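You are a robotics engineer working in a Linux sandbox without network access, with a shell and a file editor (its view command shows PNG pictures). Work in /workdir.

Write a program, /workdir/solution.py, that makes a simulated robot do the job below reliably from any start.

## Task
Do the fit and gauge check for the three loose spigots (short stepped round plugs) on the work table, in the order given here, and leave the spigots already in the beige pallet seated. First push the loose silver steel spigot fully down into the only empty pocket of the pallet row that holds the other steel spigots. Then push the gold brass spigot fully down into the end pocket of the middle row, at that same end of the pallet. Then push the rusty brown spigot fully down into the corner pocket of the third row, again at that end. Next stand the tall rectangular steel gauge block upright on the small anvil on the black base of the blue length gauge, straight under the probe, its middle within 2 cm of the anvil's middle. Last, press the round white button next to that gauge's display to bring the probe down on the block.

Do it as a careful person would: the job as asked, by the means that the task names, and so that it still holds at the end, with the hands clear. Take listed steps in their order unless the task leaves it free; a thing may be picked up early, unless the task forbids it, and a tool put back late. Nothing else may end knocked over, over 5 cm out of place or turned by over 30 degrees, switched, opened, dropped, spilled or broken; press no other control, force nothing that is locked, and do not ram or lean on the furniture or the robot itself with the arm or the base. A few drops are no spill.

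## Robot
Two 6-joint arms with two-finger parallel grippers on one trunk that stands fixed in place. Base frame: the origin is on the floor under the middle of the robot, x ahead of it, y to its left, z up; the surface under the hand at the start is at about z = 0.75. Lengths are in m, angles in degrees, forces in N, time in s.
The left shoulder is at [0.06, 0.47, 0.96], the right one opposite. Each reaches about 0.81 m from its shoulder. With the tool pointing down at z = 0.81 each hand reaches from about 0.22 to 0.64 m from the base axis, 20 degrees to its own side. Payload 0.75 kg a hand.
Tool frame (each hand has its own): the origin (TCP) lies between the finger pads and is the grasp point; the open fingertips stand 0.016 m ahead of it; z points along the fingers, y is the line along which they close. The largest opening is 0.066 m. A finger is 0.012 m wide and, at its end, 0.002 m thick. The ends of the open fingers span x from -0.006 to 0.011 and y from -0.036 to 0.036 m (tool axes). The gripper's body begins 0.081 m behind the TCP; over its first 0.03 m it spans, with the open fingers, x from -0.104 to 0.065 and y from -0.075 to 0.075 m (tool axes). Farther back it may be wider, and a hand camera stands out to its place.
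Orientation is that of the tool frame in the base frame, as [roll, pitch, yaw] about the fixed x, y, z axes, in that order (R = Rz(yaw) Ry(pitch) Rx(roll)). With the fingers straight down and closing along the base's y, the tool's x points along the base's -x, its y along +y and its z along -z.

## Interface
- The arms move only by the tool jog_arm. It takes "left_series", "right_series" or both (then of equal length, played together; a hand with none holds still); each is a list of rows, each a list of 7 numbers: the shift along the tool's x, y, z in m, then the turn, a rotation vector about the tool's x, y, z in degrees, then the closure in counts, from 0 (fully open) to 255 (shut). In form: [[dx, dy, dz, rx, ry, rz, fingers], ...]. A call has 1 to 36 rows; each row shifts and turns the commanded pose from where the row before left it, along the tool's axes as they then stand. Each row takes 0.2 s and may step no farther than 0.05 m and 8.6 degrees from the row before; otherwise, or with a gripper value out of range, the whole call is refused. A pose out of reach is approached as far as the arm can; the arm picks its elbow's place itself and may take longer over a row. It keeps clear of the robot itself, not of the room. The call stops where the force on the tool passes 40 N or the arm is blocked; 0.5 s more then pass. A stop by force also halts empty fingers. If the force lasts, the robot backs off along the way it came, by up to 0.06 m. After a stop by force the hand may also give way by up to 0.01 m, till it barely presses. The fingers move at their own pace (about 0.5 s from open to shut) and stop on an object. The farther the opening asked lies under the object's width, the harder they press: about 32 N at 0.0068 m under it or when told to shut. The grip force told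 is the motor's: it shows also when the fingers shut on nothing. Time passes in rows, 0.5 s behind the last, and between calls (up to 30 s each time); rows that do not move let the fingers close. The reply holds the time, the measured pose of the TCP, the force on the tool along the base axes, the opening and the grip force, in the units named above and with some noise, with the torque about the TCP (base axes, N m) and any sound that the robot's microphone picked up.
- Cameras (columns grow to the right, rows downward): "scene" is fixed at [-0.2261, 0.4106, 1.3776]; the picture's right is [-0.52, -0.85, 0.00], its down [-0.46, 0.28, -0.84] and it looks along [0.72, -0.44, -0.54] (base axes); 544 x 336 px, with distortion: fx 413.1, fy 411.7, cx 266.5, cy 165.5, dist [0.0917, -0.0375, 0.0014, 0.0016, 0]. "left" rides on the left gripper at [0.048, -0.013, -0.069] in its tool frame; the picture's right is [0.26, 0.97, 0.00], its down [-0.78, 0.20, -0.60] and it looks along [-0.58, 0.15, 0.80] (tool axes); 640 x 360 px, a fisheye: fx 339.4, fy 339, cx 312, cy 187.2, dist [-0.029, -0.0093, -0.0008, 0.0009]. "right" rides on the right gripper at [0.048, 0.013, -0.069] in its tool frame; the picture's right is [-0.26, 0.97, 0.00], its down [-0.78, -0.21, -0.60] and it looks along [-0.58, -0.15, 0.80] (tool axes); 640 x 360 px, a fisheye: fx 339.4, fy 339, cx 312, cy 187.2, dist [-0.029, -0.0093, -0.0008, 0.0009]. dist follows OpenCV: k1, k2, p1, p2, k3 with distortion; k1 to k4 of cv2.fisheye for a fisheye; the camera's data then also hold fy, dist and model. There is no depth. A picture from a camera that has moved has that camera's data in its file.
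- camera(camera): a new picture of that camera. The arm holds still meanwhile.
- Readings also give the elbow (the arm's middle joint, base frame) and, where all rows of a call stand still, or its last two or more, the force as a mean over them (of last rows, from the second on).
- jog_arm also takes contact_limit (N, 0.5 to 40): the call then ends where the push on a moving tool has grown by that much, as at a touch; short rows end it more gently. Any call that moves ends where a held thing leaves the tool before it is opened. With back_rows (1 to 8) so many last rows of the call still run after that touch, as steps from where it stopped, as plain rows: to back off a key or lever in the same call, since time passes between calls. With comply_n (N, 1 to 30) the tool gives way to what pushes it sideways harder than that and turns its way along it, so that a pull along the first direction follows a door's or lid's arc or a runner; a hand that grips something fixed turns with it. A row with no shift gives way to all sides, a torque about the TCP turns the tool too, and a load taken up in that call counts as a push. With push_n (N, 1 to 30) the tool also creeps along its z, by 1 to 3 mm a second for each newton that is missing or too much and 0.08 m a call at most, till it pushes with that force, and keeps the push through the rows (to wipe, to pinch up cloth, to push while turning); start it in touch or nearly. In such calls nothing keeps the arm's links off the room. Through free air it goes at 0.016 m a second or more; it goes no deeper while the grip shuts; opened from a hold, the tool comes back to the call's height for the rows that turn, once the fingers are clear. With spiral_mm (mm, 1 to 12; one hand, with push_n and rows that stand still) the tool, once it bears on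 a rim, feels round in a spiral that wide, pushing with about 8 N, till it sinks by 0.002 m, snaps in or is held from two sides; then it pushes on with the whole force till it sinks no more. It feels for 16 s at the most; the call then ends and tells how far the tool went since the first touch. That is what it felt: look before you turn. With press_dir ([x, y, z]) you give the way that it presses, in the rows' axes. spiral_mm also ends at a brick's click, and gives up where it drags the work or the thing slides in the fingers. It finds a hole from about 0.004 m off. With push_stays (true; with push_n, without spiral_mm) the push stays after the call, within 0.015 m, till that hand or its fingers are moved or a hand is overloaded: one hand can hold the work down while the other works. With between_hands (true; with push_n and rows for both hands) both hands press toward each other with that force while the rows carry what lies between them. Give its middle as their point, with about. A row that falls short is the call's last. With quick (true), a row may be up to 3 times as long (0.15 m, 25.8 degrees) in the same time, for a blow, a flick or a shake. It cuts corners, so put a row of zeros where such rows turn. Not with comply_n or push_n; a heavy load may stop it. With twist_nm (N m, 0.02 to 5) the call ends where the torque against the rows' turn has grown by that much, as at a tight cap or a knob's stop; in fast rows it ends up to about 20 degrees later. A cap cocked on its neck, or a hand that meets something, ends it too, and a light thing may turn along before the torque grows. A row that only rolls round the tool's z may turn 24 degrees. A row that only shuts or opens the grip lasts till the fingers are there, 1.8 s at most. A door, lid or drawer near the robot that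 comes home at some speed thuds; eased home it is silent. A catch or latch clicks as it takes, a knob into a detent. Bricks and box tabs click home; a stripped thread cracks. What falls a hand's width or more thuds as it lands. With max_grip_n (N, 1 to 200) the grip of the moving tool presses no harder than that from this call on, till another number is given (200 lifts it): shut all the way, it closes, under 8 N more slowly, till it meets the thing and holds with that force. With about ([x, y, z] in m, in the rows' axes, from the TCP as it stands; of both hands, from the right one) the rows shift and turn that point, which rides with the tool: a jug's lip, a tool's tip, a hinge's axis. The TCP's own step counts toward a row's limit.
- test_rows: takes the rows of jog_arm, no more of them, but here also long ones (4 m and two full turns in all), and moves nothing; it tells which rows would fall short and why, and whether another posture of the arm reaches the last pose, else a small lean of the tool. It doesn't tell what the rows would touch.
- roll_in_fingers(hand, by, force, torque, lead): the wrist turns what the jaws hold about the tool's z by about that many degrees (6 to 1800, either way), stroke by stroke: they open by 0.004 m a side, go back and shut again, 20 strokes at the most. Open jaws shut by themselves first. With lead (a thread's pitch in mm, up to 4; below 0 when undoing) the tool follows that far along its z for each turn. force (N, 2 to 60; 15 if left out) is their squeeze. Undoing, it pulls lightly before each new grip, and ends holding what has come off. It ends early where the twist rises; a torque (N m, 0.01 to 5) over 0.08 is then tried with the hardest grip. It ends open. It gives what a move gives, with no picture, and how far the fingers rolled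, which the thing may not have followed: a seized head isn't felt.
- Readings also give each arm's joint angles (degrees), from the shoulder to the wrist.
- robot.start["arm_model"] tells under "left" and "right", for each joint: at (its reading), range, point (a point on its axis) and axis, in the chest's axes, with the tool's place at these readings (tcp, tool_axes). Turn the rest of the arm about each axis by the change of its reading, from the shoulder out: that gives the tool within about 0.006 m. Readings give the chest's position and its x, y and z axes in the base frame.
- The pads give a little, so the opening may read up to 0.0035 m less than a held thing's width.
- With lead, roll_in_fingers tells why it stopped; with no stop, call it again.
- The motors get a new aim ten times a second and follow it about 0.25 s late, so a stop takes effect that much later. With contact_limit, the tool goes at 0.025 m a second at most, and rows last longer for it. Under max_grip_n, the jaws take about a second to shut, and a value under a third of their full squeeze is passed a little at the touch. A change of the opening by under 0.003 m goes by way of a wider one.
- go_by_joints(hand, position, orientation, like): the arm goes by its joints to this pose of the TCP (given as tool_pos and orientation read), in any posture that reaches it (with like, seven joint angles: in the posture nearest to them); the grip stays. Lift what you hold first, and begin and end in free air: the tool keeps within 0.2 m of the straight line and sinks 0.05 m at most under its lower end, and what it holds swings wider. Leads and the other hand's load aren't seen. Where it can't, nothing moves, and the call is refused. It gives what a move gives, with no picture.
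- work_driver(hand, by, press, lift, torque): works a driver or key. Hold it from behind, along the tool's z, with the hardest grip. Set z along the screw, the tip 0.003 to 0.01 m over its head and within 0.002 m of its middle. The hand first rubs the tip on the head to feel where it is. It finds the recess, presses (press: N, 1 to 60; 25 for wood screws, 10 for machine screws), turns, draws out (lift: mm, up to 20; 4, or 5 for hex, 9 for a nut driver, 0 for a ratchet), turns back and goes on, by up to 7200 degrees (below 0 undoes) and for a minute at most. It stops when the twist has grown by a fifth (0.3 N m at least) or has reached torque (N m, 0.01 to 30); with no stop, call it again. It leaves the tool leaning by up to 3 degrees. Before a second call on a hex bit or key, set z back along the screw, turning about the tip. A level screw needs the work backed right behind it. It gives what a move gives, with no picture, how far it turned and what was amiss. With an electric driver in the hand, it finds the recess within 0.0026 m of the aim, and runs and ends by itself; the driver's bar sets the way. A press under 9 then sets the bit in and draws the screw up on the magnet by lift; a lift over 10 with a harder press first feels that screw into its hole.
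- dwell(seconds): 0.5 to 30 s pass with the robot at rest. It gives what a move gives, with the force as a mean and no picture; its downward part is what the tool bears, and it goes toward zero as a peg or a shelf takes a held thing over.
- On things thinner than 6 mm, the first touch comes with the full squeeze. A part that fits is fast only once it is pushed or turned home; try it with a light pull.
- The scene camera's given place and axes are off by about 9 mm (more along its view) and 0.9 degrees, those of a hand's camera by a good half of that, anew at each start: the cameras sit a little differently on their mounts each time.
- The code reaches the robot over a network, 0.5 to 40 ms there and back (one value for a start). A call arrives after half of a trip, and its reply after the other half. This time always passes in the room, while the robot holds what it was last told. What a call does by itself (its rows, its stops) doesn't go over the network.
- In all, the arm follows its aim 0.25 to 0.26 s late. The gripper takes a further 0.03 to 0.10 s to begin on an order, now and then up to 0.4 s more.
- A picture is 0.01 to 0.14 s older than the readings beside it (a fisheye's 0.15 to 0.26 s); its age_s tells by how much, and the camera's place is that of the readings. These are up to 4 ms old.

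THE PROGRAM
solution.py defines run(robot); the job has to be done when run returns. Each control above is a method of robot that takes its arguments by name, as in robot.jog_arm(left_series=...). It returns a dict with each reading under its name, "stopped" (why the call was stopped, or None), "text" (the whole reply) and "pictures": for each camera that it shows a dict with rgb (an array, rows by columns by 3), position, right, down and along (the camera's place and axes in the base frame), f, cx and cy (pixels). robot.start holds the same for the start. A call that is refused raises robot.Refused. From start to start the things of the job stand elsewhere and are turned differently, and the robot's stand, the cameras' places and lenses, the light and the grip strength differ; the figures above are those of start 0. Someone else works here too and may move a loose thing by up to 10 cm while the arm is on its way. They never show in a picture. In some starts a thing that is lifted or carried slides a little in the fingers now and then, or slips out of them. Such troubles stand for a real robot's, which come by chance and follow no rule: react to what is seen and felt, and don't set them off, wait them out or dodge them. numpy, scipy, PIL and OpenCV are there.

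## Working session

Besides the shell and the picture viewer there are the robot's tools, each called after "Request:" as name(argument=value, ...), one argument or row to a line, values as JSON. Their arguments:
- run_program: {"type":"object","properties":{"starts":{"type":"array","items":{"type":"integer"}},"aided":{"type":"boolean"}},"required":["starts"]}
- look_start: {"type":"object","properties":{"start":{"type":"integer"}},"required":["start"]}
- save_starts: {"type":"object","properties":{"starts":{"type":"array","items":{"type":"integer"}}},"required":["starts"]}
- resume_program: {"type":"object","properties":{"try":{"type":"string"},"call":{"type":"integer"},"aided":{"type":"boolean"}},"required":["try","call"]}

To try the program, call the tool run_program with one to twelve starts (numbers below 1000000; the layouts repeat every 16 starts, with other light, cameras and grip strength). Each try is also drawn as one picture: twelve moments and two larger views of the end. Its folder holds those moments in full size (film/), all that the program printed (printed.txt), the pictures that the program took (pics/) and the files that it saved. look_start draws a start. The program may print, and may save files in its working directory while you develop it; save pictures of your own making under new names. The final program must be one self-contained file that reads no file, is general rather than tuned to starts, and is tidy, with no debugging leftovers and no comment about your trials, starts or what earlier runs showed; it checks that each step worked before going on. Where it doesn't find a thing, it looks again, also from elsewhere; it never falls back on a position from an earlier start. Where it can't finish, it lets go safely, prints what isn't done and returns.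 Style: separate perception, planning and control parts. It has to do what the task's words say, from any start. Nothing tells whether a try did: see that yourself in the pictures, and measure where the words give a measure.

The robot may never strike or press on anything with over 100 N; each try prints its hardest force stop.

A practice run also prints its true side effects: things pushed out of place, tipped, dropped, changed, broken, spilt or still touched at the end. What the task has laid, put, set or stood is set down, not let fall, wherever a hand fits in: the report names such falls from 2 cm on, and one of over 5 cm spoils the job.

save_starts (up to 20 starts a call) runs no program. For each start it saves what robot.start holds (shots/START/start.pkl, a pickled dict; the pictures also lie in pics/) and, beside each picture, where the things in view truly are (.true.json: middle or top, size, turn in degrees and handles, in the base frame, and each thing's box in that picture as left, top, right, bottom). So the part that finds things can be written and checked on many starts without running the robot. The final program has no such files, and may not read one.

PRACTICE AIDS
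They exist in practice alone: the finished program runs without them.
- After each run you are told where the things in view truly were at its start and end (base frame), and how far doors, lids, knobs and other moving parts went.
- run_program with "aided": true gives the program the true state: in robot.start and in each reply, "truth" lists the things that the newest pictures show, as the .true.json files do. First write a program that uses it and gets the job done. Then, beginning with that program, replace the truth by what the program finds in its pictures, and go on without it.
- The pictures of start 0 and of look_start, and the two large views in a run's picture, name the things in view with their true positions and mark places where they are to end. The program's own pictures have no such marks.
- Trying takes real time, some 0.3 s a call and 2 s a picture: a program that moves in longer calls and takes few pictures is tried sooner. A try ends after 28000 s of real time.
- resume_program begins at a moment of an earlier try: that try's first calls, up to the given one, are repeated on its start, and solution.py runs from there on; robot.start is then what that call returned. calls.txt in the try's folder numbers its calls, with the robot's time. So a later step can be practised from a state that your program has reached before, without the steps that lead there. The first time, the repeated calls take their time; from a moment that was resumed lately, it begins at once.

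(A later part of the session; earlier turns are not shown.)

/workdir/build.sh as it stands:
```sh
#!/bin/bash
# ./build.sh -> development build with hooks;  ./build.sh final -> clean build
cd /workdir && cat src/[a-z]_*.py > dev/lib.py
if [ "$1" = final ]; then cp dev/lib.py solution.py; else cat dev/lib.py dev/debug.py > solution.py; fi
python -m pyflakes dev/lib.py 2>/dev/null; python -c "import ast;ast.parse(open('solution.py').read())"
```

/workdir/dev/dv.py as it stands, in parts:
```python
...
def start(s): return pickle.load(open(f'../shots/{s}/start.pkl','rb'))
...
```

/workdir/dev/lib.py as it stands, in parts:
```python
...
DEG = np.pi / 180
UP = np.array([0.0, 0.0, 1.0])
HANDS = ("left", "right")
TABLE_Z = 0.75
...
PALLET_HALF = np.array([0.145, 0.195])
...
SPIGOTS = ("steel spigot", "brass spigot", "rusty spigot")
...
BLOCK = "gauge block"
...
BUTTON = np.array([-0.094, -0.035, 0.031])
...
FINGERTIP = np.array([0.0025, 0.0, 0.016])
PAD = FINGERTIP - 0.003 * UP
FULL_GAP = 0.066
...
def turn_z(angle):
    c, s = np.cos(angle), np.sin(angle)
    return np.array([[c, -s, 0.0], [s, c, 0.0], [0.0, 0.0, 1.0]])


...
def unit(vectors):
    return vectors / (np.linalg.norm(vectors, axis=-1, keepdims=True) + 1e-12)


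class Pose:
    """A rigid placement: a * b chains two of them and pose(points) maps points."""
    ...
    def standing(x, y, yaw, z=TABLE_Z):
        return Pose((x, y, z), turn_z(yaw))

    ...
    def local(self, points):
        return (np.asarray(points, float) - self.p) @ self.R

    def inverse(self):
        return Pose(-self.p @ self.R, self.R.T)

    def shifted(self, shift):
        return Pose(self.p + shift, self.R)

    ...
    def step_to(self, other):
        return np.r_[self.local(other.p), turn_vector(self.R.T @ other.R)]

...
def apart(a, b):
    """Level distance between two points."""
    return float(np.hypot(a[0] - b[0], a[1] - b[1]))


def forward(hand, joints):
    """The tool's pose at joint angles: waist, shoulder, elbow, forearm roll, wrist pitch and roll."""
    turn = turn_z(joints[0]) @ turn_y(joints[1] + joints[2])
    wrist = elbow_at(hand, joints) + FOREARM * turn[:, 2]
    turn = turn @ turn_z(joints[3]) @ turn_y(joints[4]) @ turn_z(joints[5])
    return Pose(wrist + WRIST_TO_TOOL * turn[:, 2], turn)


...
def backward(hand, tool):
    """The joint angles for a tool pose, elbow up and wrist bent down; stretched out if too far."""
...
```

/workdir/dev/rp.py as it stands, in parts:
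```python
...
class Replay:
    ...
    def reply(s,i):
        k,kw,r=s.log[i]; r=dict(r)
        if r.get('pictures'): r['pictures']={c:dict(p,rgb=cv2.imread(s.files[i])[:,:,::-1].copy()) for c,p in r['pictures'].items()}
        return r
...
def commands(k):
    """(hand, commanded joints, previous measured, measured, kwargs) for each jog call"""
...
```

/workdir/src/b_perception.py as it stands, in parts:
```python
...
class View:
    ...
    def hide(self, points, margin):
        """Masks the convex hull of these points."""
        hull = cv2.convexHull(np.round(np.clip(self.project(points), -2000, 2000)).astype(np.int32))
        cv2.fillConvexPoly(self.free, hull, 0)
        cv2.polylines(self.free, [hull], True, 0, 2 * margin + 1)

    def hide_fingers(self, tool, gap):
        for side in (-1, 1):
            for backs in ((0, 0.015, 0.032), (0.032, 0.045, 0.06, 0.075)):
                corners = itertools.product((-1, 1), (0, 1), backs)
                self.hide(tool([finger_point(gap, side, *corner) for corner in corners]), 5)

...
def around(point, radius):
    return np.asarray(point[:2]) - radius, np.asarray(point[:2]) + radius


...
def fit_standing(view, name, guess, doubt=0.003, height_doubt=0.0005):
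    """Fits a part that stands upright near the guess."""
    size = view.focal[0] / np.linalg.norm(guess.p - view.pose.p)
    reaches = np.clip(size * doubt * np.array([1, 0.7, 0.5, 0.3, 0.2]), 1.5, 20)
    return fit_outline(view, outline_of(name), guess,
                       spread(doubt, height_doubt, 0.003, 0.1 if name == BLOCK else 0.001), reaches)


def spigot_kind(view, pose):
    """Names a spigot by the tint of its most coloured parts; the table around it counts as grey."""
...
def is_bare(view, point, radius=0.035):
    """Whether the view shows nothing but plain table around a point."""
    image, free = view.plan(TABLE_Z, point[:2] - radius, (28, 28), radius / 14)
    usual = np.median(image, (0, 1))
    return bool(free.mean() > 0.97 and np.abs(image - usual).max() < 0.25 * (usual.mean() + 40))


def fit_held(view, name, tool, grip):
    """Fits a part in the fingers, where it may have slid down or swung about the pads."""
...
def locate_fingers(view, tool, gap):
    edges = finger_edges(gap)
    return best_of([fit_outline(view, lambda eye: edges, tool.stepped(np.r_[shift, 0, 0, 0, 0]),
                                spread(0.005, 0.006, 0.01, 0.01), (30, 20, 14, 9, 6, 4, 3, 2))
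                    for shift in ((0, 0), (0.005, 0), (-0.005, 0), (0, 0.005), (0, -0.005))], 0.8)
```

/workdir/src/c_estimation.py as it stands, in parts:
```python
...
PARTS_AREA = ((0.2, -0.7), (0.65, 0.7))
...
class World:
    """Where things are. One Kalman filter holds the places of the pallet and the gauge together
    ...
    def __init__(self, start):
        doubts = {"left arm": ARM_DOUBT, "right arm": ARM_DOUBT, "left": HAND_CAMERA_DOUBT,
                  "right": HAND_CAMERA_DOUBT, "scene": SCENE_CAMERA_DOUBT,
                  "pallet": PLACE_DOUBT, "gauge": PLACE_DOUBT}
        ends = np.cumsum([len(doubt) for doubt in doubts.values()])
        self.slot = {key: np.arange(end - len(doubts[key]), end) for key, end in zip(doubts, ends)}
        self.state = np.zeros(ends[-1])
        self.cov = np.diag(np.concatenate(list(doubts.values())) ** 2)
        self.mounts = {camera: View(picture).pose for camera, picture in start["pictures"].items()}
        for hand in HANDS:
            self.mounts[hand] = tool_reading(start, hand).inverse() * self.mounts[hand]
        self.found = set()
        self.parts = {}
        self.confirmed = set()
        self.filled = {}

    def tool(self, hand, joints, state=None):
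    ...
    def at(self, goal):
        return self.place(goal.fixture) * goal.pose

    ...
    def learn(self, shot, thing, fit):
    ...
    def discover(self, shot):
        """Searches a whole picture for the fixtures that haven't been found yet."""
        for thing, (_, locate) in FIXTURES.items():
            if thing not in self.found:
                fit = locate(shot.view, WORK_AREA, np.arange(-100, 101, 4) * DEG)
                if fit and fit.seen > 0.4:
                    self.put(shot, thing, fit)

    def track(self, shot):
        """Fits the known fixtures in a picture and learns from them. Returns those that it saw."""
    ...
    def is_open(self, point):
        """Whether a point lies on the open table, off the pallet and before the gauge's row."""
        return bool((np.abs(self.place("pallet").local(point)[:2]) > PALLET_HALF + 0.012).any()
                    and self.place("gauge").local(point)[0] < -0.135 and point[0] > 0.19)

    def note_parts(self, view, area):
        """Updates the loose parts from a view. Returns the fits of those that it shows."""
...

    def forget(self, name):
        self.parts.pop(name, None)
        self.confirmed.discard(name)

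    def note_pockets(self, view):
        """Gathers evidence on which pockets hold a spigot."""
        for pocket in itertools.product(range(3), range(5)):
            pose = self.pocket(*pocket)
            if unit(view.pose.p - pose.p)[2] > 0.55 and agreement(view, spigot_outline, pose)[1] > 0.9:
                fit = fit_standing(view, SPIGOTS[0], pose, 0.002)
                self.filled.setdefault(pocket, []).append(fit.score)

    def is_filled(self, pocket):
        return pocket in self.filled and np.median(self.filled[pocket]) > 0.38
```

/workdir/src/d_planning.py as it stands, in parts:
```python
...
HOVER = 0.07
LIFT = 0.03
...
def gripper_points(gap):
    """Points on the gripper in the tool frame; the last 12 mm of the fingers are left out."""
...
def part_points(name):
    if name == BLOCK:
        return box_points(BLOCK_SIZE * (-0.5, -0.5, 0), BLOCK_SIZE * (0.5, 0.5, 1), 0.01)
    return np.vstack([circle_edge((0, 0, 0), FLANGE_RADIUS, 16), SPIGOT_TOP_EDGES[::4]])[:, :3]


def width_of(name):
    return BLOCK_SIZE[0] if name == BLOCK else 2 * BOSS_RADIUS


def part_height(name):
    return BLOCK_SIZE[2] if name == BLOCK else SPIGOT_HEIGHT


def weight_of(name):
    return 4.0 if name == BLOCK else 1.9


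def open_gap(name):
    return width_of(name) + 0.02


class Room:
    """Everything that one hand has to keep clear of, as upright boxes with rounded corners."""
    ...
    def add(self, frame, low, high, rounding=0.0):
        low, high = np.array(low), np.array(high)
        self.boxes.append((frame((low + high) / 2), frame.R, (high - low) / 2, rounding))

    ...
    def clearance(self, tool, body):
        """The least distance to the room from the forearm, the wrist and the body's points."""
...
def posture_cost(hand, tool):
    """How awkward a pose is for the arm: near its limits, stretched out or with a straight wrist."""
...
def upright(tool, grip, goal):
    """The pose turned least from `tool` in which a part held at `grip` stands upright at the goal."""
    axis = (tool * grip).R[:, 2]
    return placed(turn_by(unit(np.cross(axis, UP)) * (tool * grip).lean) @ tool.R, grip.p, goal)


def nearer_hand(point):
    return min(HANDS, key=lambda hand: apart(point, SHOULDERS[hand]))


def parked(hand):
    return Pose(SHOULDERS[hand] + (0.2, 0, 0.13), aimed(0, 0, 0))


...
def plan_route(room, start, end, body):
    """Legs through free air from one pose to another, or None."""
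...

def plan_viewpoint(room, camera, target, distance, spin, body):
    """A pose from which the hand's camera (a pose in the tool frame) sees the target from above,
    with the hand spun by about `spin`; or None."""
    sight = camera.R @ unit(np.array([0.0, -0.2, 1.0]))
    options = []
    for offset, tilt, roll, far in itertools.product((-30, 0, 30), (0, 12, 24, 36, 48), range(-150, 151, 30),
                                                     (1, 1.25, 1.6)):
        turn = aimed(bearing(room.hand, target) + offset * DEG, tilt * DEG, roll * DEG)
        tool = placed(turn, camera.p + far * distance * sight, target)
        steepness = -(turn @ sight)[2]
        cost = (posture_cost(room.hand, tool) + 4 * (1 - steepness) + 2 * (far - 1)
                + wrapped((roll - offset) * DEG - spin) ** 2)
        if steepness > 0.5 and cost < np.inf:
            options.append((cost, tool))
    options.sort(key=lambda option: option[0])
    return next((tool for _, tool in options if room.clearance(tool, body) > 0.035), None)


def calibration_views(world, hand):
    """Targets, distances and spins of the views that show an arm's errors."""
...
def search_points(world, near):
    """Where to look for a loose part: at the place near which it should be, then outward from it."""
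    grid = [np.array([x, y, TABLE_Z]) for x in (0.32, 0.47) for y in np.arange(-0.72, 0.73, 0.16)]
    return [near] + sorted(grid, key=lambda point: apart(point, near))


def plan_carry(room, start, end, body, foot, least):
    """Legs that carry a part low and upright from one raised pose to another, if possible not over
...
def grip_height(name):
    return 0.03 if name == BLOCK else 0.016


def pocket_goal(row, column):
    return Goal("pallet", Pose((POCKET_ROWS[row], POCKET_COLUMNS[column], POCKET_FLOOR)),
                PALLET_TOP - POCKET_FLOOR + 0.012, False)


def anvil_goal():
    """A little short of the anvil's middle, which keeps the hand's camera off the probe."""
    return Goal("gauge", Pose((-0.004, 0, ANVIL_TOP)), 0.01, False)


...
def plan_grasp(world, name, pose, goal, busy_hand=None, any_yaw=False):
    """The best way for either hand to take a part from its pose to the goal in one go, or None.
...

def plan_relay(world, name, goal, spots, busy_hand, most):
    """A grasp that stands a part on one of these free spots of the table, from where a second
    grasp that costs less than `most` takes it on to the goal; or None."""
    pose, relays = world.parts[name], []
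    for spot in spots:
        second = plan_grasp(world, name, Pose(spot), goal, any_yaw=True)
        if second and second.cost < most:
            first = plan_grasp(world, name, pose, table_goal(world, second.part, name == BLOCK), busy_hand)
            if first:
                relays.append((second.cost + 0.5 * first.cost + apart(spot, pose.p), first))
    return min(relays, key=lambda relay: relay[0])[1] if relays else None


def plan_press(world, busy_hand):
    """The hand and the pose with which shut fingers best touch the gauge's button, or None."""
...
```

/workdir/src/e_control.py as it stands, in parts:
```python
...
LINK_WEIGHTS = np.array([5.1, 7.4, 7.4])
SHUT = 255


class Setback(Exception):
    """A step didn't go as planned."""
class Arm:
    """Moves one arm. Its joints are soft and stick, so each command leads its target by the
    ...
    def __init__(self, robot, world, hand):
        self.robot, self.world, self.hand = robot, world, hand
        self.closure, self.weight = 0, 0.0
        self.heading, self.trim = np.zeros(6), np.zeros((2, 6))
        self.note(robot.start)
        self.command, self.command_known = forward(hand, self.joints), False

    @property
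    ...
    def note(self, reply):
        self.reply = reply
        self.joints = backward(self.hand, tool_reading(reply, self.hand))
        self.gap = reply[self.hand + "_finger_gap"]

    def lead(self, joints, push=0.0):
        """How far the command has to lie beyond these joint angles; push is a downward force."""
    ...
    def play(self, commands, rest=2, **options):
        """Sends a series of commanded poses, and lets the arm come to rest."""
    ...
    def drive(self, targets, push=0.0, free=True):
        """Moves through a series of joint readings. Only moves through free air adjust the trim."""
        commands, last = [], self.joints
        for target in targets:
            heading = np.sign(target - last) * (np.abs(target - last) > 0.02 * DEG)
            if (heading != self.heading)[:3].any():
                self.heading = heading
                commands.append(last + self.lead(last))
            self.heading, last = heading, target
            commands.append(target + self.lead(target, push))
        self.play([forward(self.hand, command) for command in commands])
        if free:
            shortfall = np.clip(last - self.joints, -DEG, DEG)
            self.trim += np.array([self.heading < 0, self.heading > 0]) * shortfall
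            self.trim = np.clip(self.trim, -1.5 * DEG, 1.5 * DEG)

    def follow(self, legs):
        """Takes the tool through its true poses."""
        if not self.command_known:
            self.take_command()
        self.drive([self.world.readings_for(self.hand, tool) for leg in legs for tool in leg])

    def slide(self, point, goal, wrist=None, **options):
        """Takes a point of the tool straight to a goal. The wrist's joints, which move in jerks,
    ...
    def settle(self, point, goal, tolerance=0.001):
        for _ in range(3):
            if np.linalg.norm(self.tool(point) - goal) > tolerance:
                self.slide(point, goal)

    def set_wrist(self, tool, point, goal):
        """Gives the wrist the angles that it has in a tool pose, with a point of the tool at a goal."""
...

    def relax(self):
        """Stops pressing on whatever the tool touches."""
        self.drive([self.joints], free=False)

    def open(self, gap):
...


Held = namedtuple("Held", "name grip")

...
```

```bash
cd /workdir; python - <<'EOF'
p='src/e_control.py'
s=open(p).read()
def sub(a,b):
    global s
    assert s.count(a)==1,(a,s.count(a)); s=s.replace(a,b)
sub('''        self.heading, self.trim = np.zeros(6), np.zeros((2, 6))
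        self.note(robot.start)
        self.command, self.command_known = forward(hand, self.joints), False
''','''        self.heading, self.trim = np.zeros(6), np.zeros((2, 6))
        self.note(robot.start)
        self.command, self.command_known = forward(hand, self.joints), False
''')
sub('''        commands, last = [], self.joints
        for target in targets:
            heading = np.sign(target - last) * (np.abs(target - last) > 0.02 * DEG)
            if (heading != self.heading)[:3].any():
                self.heading = heading
                commands.append(last + self.lead(last))
            self.heading, last = heading, target
            commands.append(target + self.lead(target, push))
        self.play([forward(self.hand, command) for command in commands])
''','''        commands, last = [backward(self.hand, self.command)], self.joints
        for target in targets:
            heading = np.sign(target - last) * (np.abs(target - last) > 0.02 * DEG)
            turns_about, self.heading = (heading != self.heading)[:3].any(), heading
            for joints, force in [(last, 0.0)] * int(turns_about) + [(target, push)]:
                commands.append(np.where(WRIST & (heading == 0), commands[-1], joints + self.lead(joints, force)))
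            last = target
        self.play([forward(self.hand, command) for command in commands[1:]])
''')
sub('''SHUT = 255
''','''WRIST = np.arange(6) >= 3
SHUT = 255
''')
sub('''    def relax(self):''','''    def push_down(self, point, goal, force):
        """Lowers a point to a goal, and a little farther if need be, till it bears on something
        with about this force. Tells whether it does."""
        for depth in (0.001, 0.004, 0.008):
            self.slide(point, goal - depth * UP, push=force, free=False)
            print("pushed", self.tool(point) - goal)
            if self.tool(point)[2] > goal[2] - depth - 0.001:
                return True
        return False

    def relax(self):''')
i=s.index('Held = namedtuple')
s=s[:i]+'''Held = namedtuple("Held", "name grip grasp")


class Job:
    """The steps of the fit and gauge check. One arm works at a time while the other is parked."""

    def __init__(self, robot):
        self.robot, self.world = robot, World(robot.start)
        self.arms = {hand: Arm(robot, self.world, hand) for hand in HANDS}
        self.arm, self.held, self.calibrated = None, None, set()

    # ---- Moving about

    def body(self):
        """The points of the hand and of what it holds, in the tool frame."""
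        points = gripper_points(self.arm.gap)
        return np.vstack([points, self.held.grip(part_points(self.held.name))]) if self.held else points

    def room(self, without=None):
        return Room(self.world, self.arm.hand, without)

    def travel(self, tool):
        legs = plan_route(self.room(), self.arm.tool, tool, self.body())
        if legs is None:
            raise Setback(f"there is no free way for the {self.arm.hand} arm")
        self.arm.follow(legs)

    def withdraw(self):
        """Takes the hand a little way up or back, whichever is freer."""
        shift = plan_withdrawal(self.room(), self.arm.tool, self.body())
        self.arm.slide(PAD, self.arm.tool(PAD) + shift)

    def park(self):
        if self.arm and np.linalg.norm(self.arm.tool.p - parked(self.arm.hand).p) > 0.03:
            self.travel(parked(self.arm.hand))

    def use(self, hand):
        """Makes this the working arm, and calibrates it if it hasn't worked yet."""
        if self.arm is not self.arms[hand]:
            self.park()
            self.arm = self.arms[hand]
        if hand not in self.calibrated:
            self.calibrate()
        return self.arm

    # ---- Looking

    def picture(self, camera):
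        return self.robot.camera(camera=camera)["pictures"][camera]

    def look(self, picture=None):
        """Takes a picture with the working hand and brings the world and the grip up to date."""
        arm = self.arm
        shot = self.world.shot(arm.hand, picture or self.picture(arm.hand))
        arm.joints = shot.joints
        shot.view.hide_fingers(arm.tool, arm.gap)
        if self.held:
            name, grip, _ = self.held
            fit = fit_held(shot.view, name, arm.tool, grip)
            print("held fit %.2f %.2f" % (fit.score, fit.seen), (arm.tool * grip).step_to(fit.pose), arm.gap)
            if fit.score > 0.35:
                self.held = self.held._replace(grip=arm.tool.inverse() * fit.pose)
            shot.view.hide((arm.tool * self.held.grip)(part_points(name)), 5)
        self.world.discover(shot)
        self.seen = self.world.track(shot)
        return shot.view

    def go_view(self, target, distance=0.22, spin=0.0):
        """Brings the working hand's camera to where it sees a point. Tells whether it could."""
        tool = plan_viewpoint(self.room(), self.world.mounts[self.arm.hand], target, distance, spin, self.body())
        if tool:
            self.travel(tool)
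        return tool is not None

    def view_of(self, target, distance=0.22):
        """A view of a point from whichever hand can get one, or None."""
        for hand in sorted(HANDS, key=lambda hand: hand != self.arm.hand):
            camera = self.world.mounts[hand]
            if plan_viewpoint(Room(self.world, hand), camera, target, distance, 0, gripper_points(FULL_GAP)):
                self.use(hand).open(FULL_GAP)
                if self.go_view(target, distance):
                    return self.look()
        return None

    def calibrate(self):
        """Looks at the pallet with the hand turned several ways. That shows the errors of the
        arm and of its camera, and then where the fingers lie before that camera."""
        arm, pictures = self.arm, []
        arm.open(FULL_GAP)
        for target, distance, spin in calibration_views(self.world, arm.hand):
            if self.go_view(target, distance, spin):
                pictures.append(self.picture(arm.hand))
                view = self.look(pictures[-1])
                if "pallet" in self.seen:
                    self.world.note_pockets(view)
        if pictures:
            blend = dict(pictures[-1], rgb=np.mean([picture["rgb"] for picture in pictures], 0))
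            shot = self.world.shot(arm.hand, blend)
            fit = locate_fingers(shot.view, arm.tool, arm.gap)
            print("fingers", fit and fit.score)
            if fit:
                self.world.learn(shot, "fingers", fit)
        self.calibrated.add(arm.hand)

    def survey(self):
        """Finds the pallet, the gauge and the loose parts."""
        world = self.world
        world.discover(world.shot("scene", self.robot.start["pictures"]["scene"]))
        for self.arm in self.arms.values():
            self.park()
        shot = world.shot("scene", self.picture("scene"))
        world.track(shot)
        world.discover(shot)
        if len(world.found) < 2:
            raise Setback("the pallet or the gauge wasn't found")
        self.use(nearer_hand(world.place("pallet").p))
        shot = world.shot("scene", self.picture("scene"))
        world.track(shot)
        world.note_parts(shot.view, PARTS_AREA)
        print("scene parts", {n: p.p for n, p in world.parts.items()})
        for name in SPIGOTS + (BLOCK,):
            self.find(name)

    def find(self, name):
        """Looks for a loose part, first where it was last seen and then all over the table."""
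        world = self.world
        if name in world.confirmed:
            return
        for target in search_points(world, world.likely_place(name)):
            view = self.view_of(target)
            if view and name in world.note_parts(view, around(target, 0.2)):
                return
        raise Setback(f"the {name} wasn't found")

    # ---- Picking and placing

    def choose_grasp(self, name, goal):
        """A grasp that takes a part to its goal, or else to a better place on the table."""
        world, pose = self.world, self.world.parts[name]
        grasp = plan_grasp(world, name, pose, goal, self.arm.hand)
        if grasp is None or grasp.cost > (5 if name == BLOCK else 3):
            view = self.view_of(relay_middle(world, pose, goal), 0.3)
            spots = [spot for spot in relay_spots(world, name) if apart(spot, pose.p) < 0.001 or view and is_bare(view, spot)]
            print("spots", len(spots))
            grasp = plan_relay(world, name, goal, spots, self.arm.hand, grasp.cost - 0.7 if grasp else np.inf) or grasp
        if grasp is None:
            raise Setback(f"no hand can bring the {name} to its place")
        print("grasp", name, grasp.hand, grasp.cost, grasp.goal is goal)
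        return grasp

    def inspect(self, name):
        """A close look at a part that is about to be taken; returns its pose."""
        view, pose = self.look(), self.world.parts[name]
        fit = fit_standing(view, name, pose, 0.004, 0.003)
        print("inspect %.2f %.2f" % (fit.score, fit.seen), pose.step_to(fit.pose))
        if fit.score < 0.45 or fit.seen < 0.4 or (name != BLOCK and spigot_kind(view, fit.pose) != name):
            self.world.forget(name)
            self.world.note_parts(view, around(pose.p, 0.15))
            raise Setback(f"the {name} isn't where it was")
        self.world.parts[name] = Pose.standing(*fit.pose.p[:2], fit.pose.yaw, pose.p[2])
        return fit.pose

    def pick(self, name, grasp):
        arm = self.use(grasp.hand)
        arm.open(open_gap(name))
        self.travel(grasp.pick.shifted(HOVER * UP))
        for height in (part_height(name) + 0.008 - grip_height(name), 0.0, 0.0):
            pose = self.inspect(name)
            if apart(pose.p, grasp.part.p) > 0.012:
                raise Setback(f"the {name} has moved")
            pose = Pose(pose.p, turn_z(pose.yaw if name == BLOCK else grasp.part.yaw))
            tool = pose * grasp.part.inverse() * grasp.pick
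            if height:
                arm.set_wrist(tool, PAD, tool(PAD) + height * UP)
            arm.settle(PAD, tool(PAD) + height * UP, 0.0015)
        arm.open(0)
        print("gap", arm.gap, arm.reply[arm.hand + "_gripper_force"])
        grip = arm.tool.inverse() * pose
        self.held = Held(name, grip.shifted((0, -grip(grip_height(name) * UP)[1], 0)), grasp)
        self.world.forget(name)
        self.check_grip()
        arm.weight = weight_of(name)
        arm.slide(PAD, arm.tool(PAD) + LIFT * UP)
        self.look()

    def check_grip(self):
        name, grip, _ = self.held
        if not 0.024 < self.arm.gap < width_of(name) + 0.003:
            self.world.lose(name, (self.arm.tool * grip).p)
            self.held = None
            self.arm.open(open_gap(name))
            raise Setback(f"the {name} isn't in the fingers")

    def place(self):
        """Carries the held part to its goal, lines it up there, pushes it down and lets go."""
        arm, (name, grip, grasp) = self.arm, self.held
        goal = grasp.goal
        end = upright(grasp.place, grip, self.world.at(goal).p + goal.lift * UP)
        legs = plan_carry(self.room(), arm.tool, end, self.body(), grip.p, 0.001)
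        if legs is None:
            raise Setback(f"there is no free way for the {name}")
        arm.follow(legs)
        for attempt in range(6):
            self.check_grip()
            self.look()
            foot, target = self.held.grip.p, self.world.at(goal).p
            over = target + (goal.lift - 0.006) * UP
            error = arm.tool(foot) - over
            print("line up", self.seen, error, (arm.tool * self.held.grip).lean / DEG)
            if attempt and np.hypot(*error[:2]) < (0.0012 if name != BLOCK else 0.002):
                break
            if attempt < 2:
                arm.set_wrist(upright(grasp.place, self.held.grip, target), foot, over)
            arm.settle(foot, over, 0.0008)
        arm.slide(foot, target + 0.002 * UP, free=False)
        print("down", arm.tool(foot) - target, arm.reply[arm.hand + "_ft_force"])
        arm.push_down(foot, target, 8.0 if name != BLOCK else 5.0)
        self.look()
        print("pushed seen", (arm.tool * self.held.grip).p - self.world.at(goal).p, (arm.tool * self.held.grip).lean / DEG)
        arm.weight = 0.0
        arm.relax()
        arm.open(open_gap(name))
        self.held = None
        self.withdraw()

    def stands_at(self, name, goal):
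        pose = self.world.at(goal)
        fit = fit_standing(self.look(), name, Pose(pose.p, self.turn_hint), 0.004, 0.003)
        print("placed %.2f %.2f" % (fit.score, fit.seen), pose.local(fit.pose.p))
        return fit

    def bring(self, name, goal):
        for _ in range(5):
            try:
                if not self.held:
                    self.find(name)
                    self.pick(name, self.choose_grasp(name, goal))
                stop = self.held.grasp.goal
                self.turn_hint = turn_z((self.held.grasp.place * self.held.grip).yaw)
                self.place()
                fit = self.stands_at(name, stop)
                if stop is goal:
                    return
                self.world.parts[name] = Pose.standing(*fit.pose.p[:2], fit.pose.yaw)
                self.world.confirmed.add(name)
            except Setback as setback:
                print("SETBACK", setback)
                self.picture(self.arm.hand)
                self.picture("scene")
                if self.held:
                    try:
                        self.check_grip()
                    except Setback as setback:
                        print("SETBACK", setback)
                if not self.held:
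                    self.withdraw()
        raise Setback(f"the {name} isn't in its place")

    def press(self):
        hand, tool = plan_press(self.world, self.arm.hand)
        arm = self.use(hand)
        arm.open(0)
        self.travel(tool.shifted(0.05 * UP))
        for height in (0.012, 0.008):
            self.look()
            button = self.world.place("gauge")(BUTTON)
            arm.set_wrist(tool, FINGERTIP, button + height * UP)
            arm.settle(FINGERTIP, button + height * UP)
        self.look()
        arm.push_down(FINGERTIP, button - 0.004 * UP, 6.0)
        print("press", arm.tool(FINGERTIP) - button, arm.reply[arm.hand + "_ft_force"])
        self.look()
        arm.slide(FINGERTIP, button + 0.05 * UP)
        self.look()
        self.view_of(button, 0.2)

    def run(self):
        world = self.world
        self.survey()
        print({k: np.round(v, 2).tolist() for k, v in sorted(world.filled.items()) if k[0] == 0})
        for row, name in enumerate(SPIGOTS):
            self.bring(name, pocket_goal(row, 0))
            world.filled[row, 0] = [1.0]
        self.bring(BLOCK, anvil_goal())
        world.parts[BLOCK] = Pose(world.at(anvil_goal()).p, self.turn_hint)
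        self.press()
        self.park()
        self.picture("scene")


def run(robot):
    Job(robot).run()
'''
open(p,'w').write(s)
def subf(path, a, b):
    s=open(path).read(); assert s.count(a)==1,(path,a,s.count(a)); open(path,'w').write(s.replace(a,b))
subf('src/c_estimation.py','''    def forget(self, name):
        self.parts.pop(name, None)
        self.confirmed.discard(name)
''','''    def forget(self, name):
        if name in self.parts:
            self.lose(name, self.parts.pop(name).p)

    def lose(self, name, point):
        self.lost[name] = np.r_[point[:2], TABLE_Z]
        self.confirmed.discard(name)

    def likely_place(self, name):
        """Where a part is or last was, else among the other parts, else beside the pallet."""
        if name in self.parts or name in self.lost:
            return self.parts[name].p if name in self.parts else self.lost[name]
        sides = [self.place("pallet")((0, v, 0)) for v in (-0.32, 0.32)]
        return np.mean([pose.p for pose in self.parts.values()] or [min(sides, key=lambda p: abs(p[1]))], 0)
''')
subf('src/c_estimation.py','''        self.confirmed = set()
''','''        self.confirmed = set()
        self.lost = {}
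''')
subf('src/d_planning.py','''def plan_viewpoint(''','''def plan_withdrawal(room, tool, body):
    """A short shift that frees the hand from among the things: up, back along the fingers, or level."""
    back = -tool.R[:, 2]
    shifts = [0.05 * unit(way) for way in (UP, back, back * (1, 1, 0.4))]
    return max(shifts, key=lambda shift: sum(
        min(room.clearance(tool.shifted(t * shift), body), 0.02) - (posture_cost(room.hand, tool.shifted(t * shift)) > 3)
        for t in (0.25, 0.5, 0.75, 1)))


def plan_viewpoint(''')
subf('src/d_planning.py','''def plan_relay(''','''def relay_middle(world, pose, goal):
    """The middle of the patch of table on which a part may be stood on its way to a goal."""
    return np.array([0.4, pose.p[1] + np.clip(world.at(goal).p[1] - pose.p[1], -0.06, 0.06), TABLE_Z])


def relay_spots(world, name):
    """Spots around a part, its own included, that lie well clear of the known things."""
    here, pallet = world.parts[name].p, world.place("pallet")
    grid = [np.array([x, here[1] + y, TABLE_Z]) for x in np.arange(0.3, 0.53, 0.055) for y in np.arange(-3, 4) * 0.06]
    return [here] * world.is_open(here) + [
        spot for spot in grid if world.is_open(spot) and (np.abs(pallet.local(spot)[:2]) > PALLET_HALF + 0.04).any()
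        and all(apart(spot, pose.p) > 0.06 for other, pose in world.parts.items() if other != name)]


def plan_relay(''')
EOF
./build.sh
```

```text
(no output)
```

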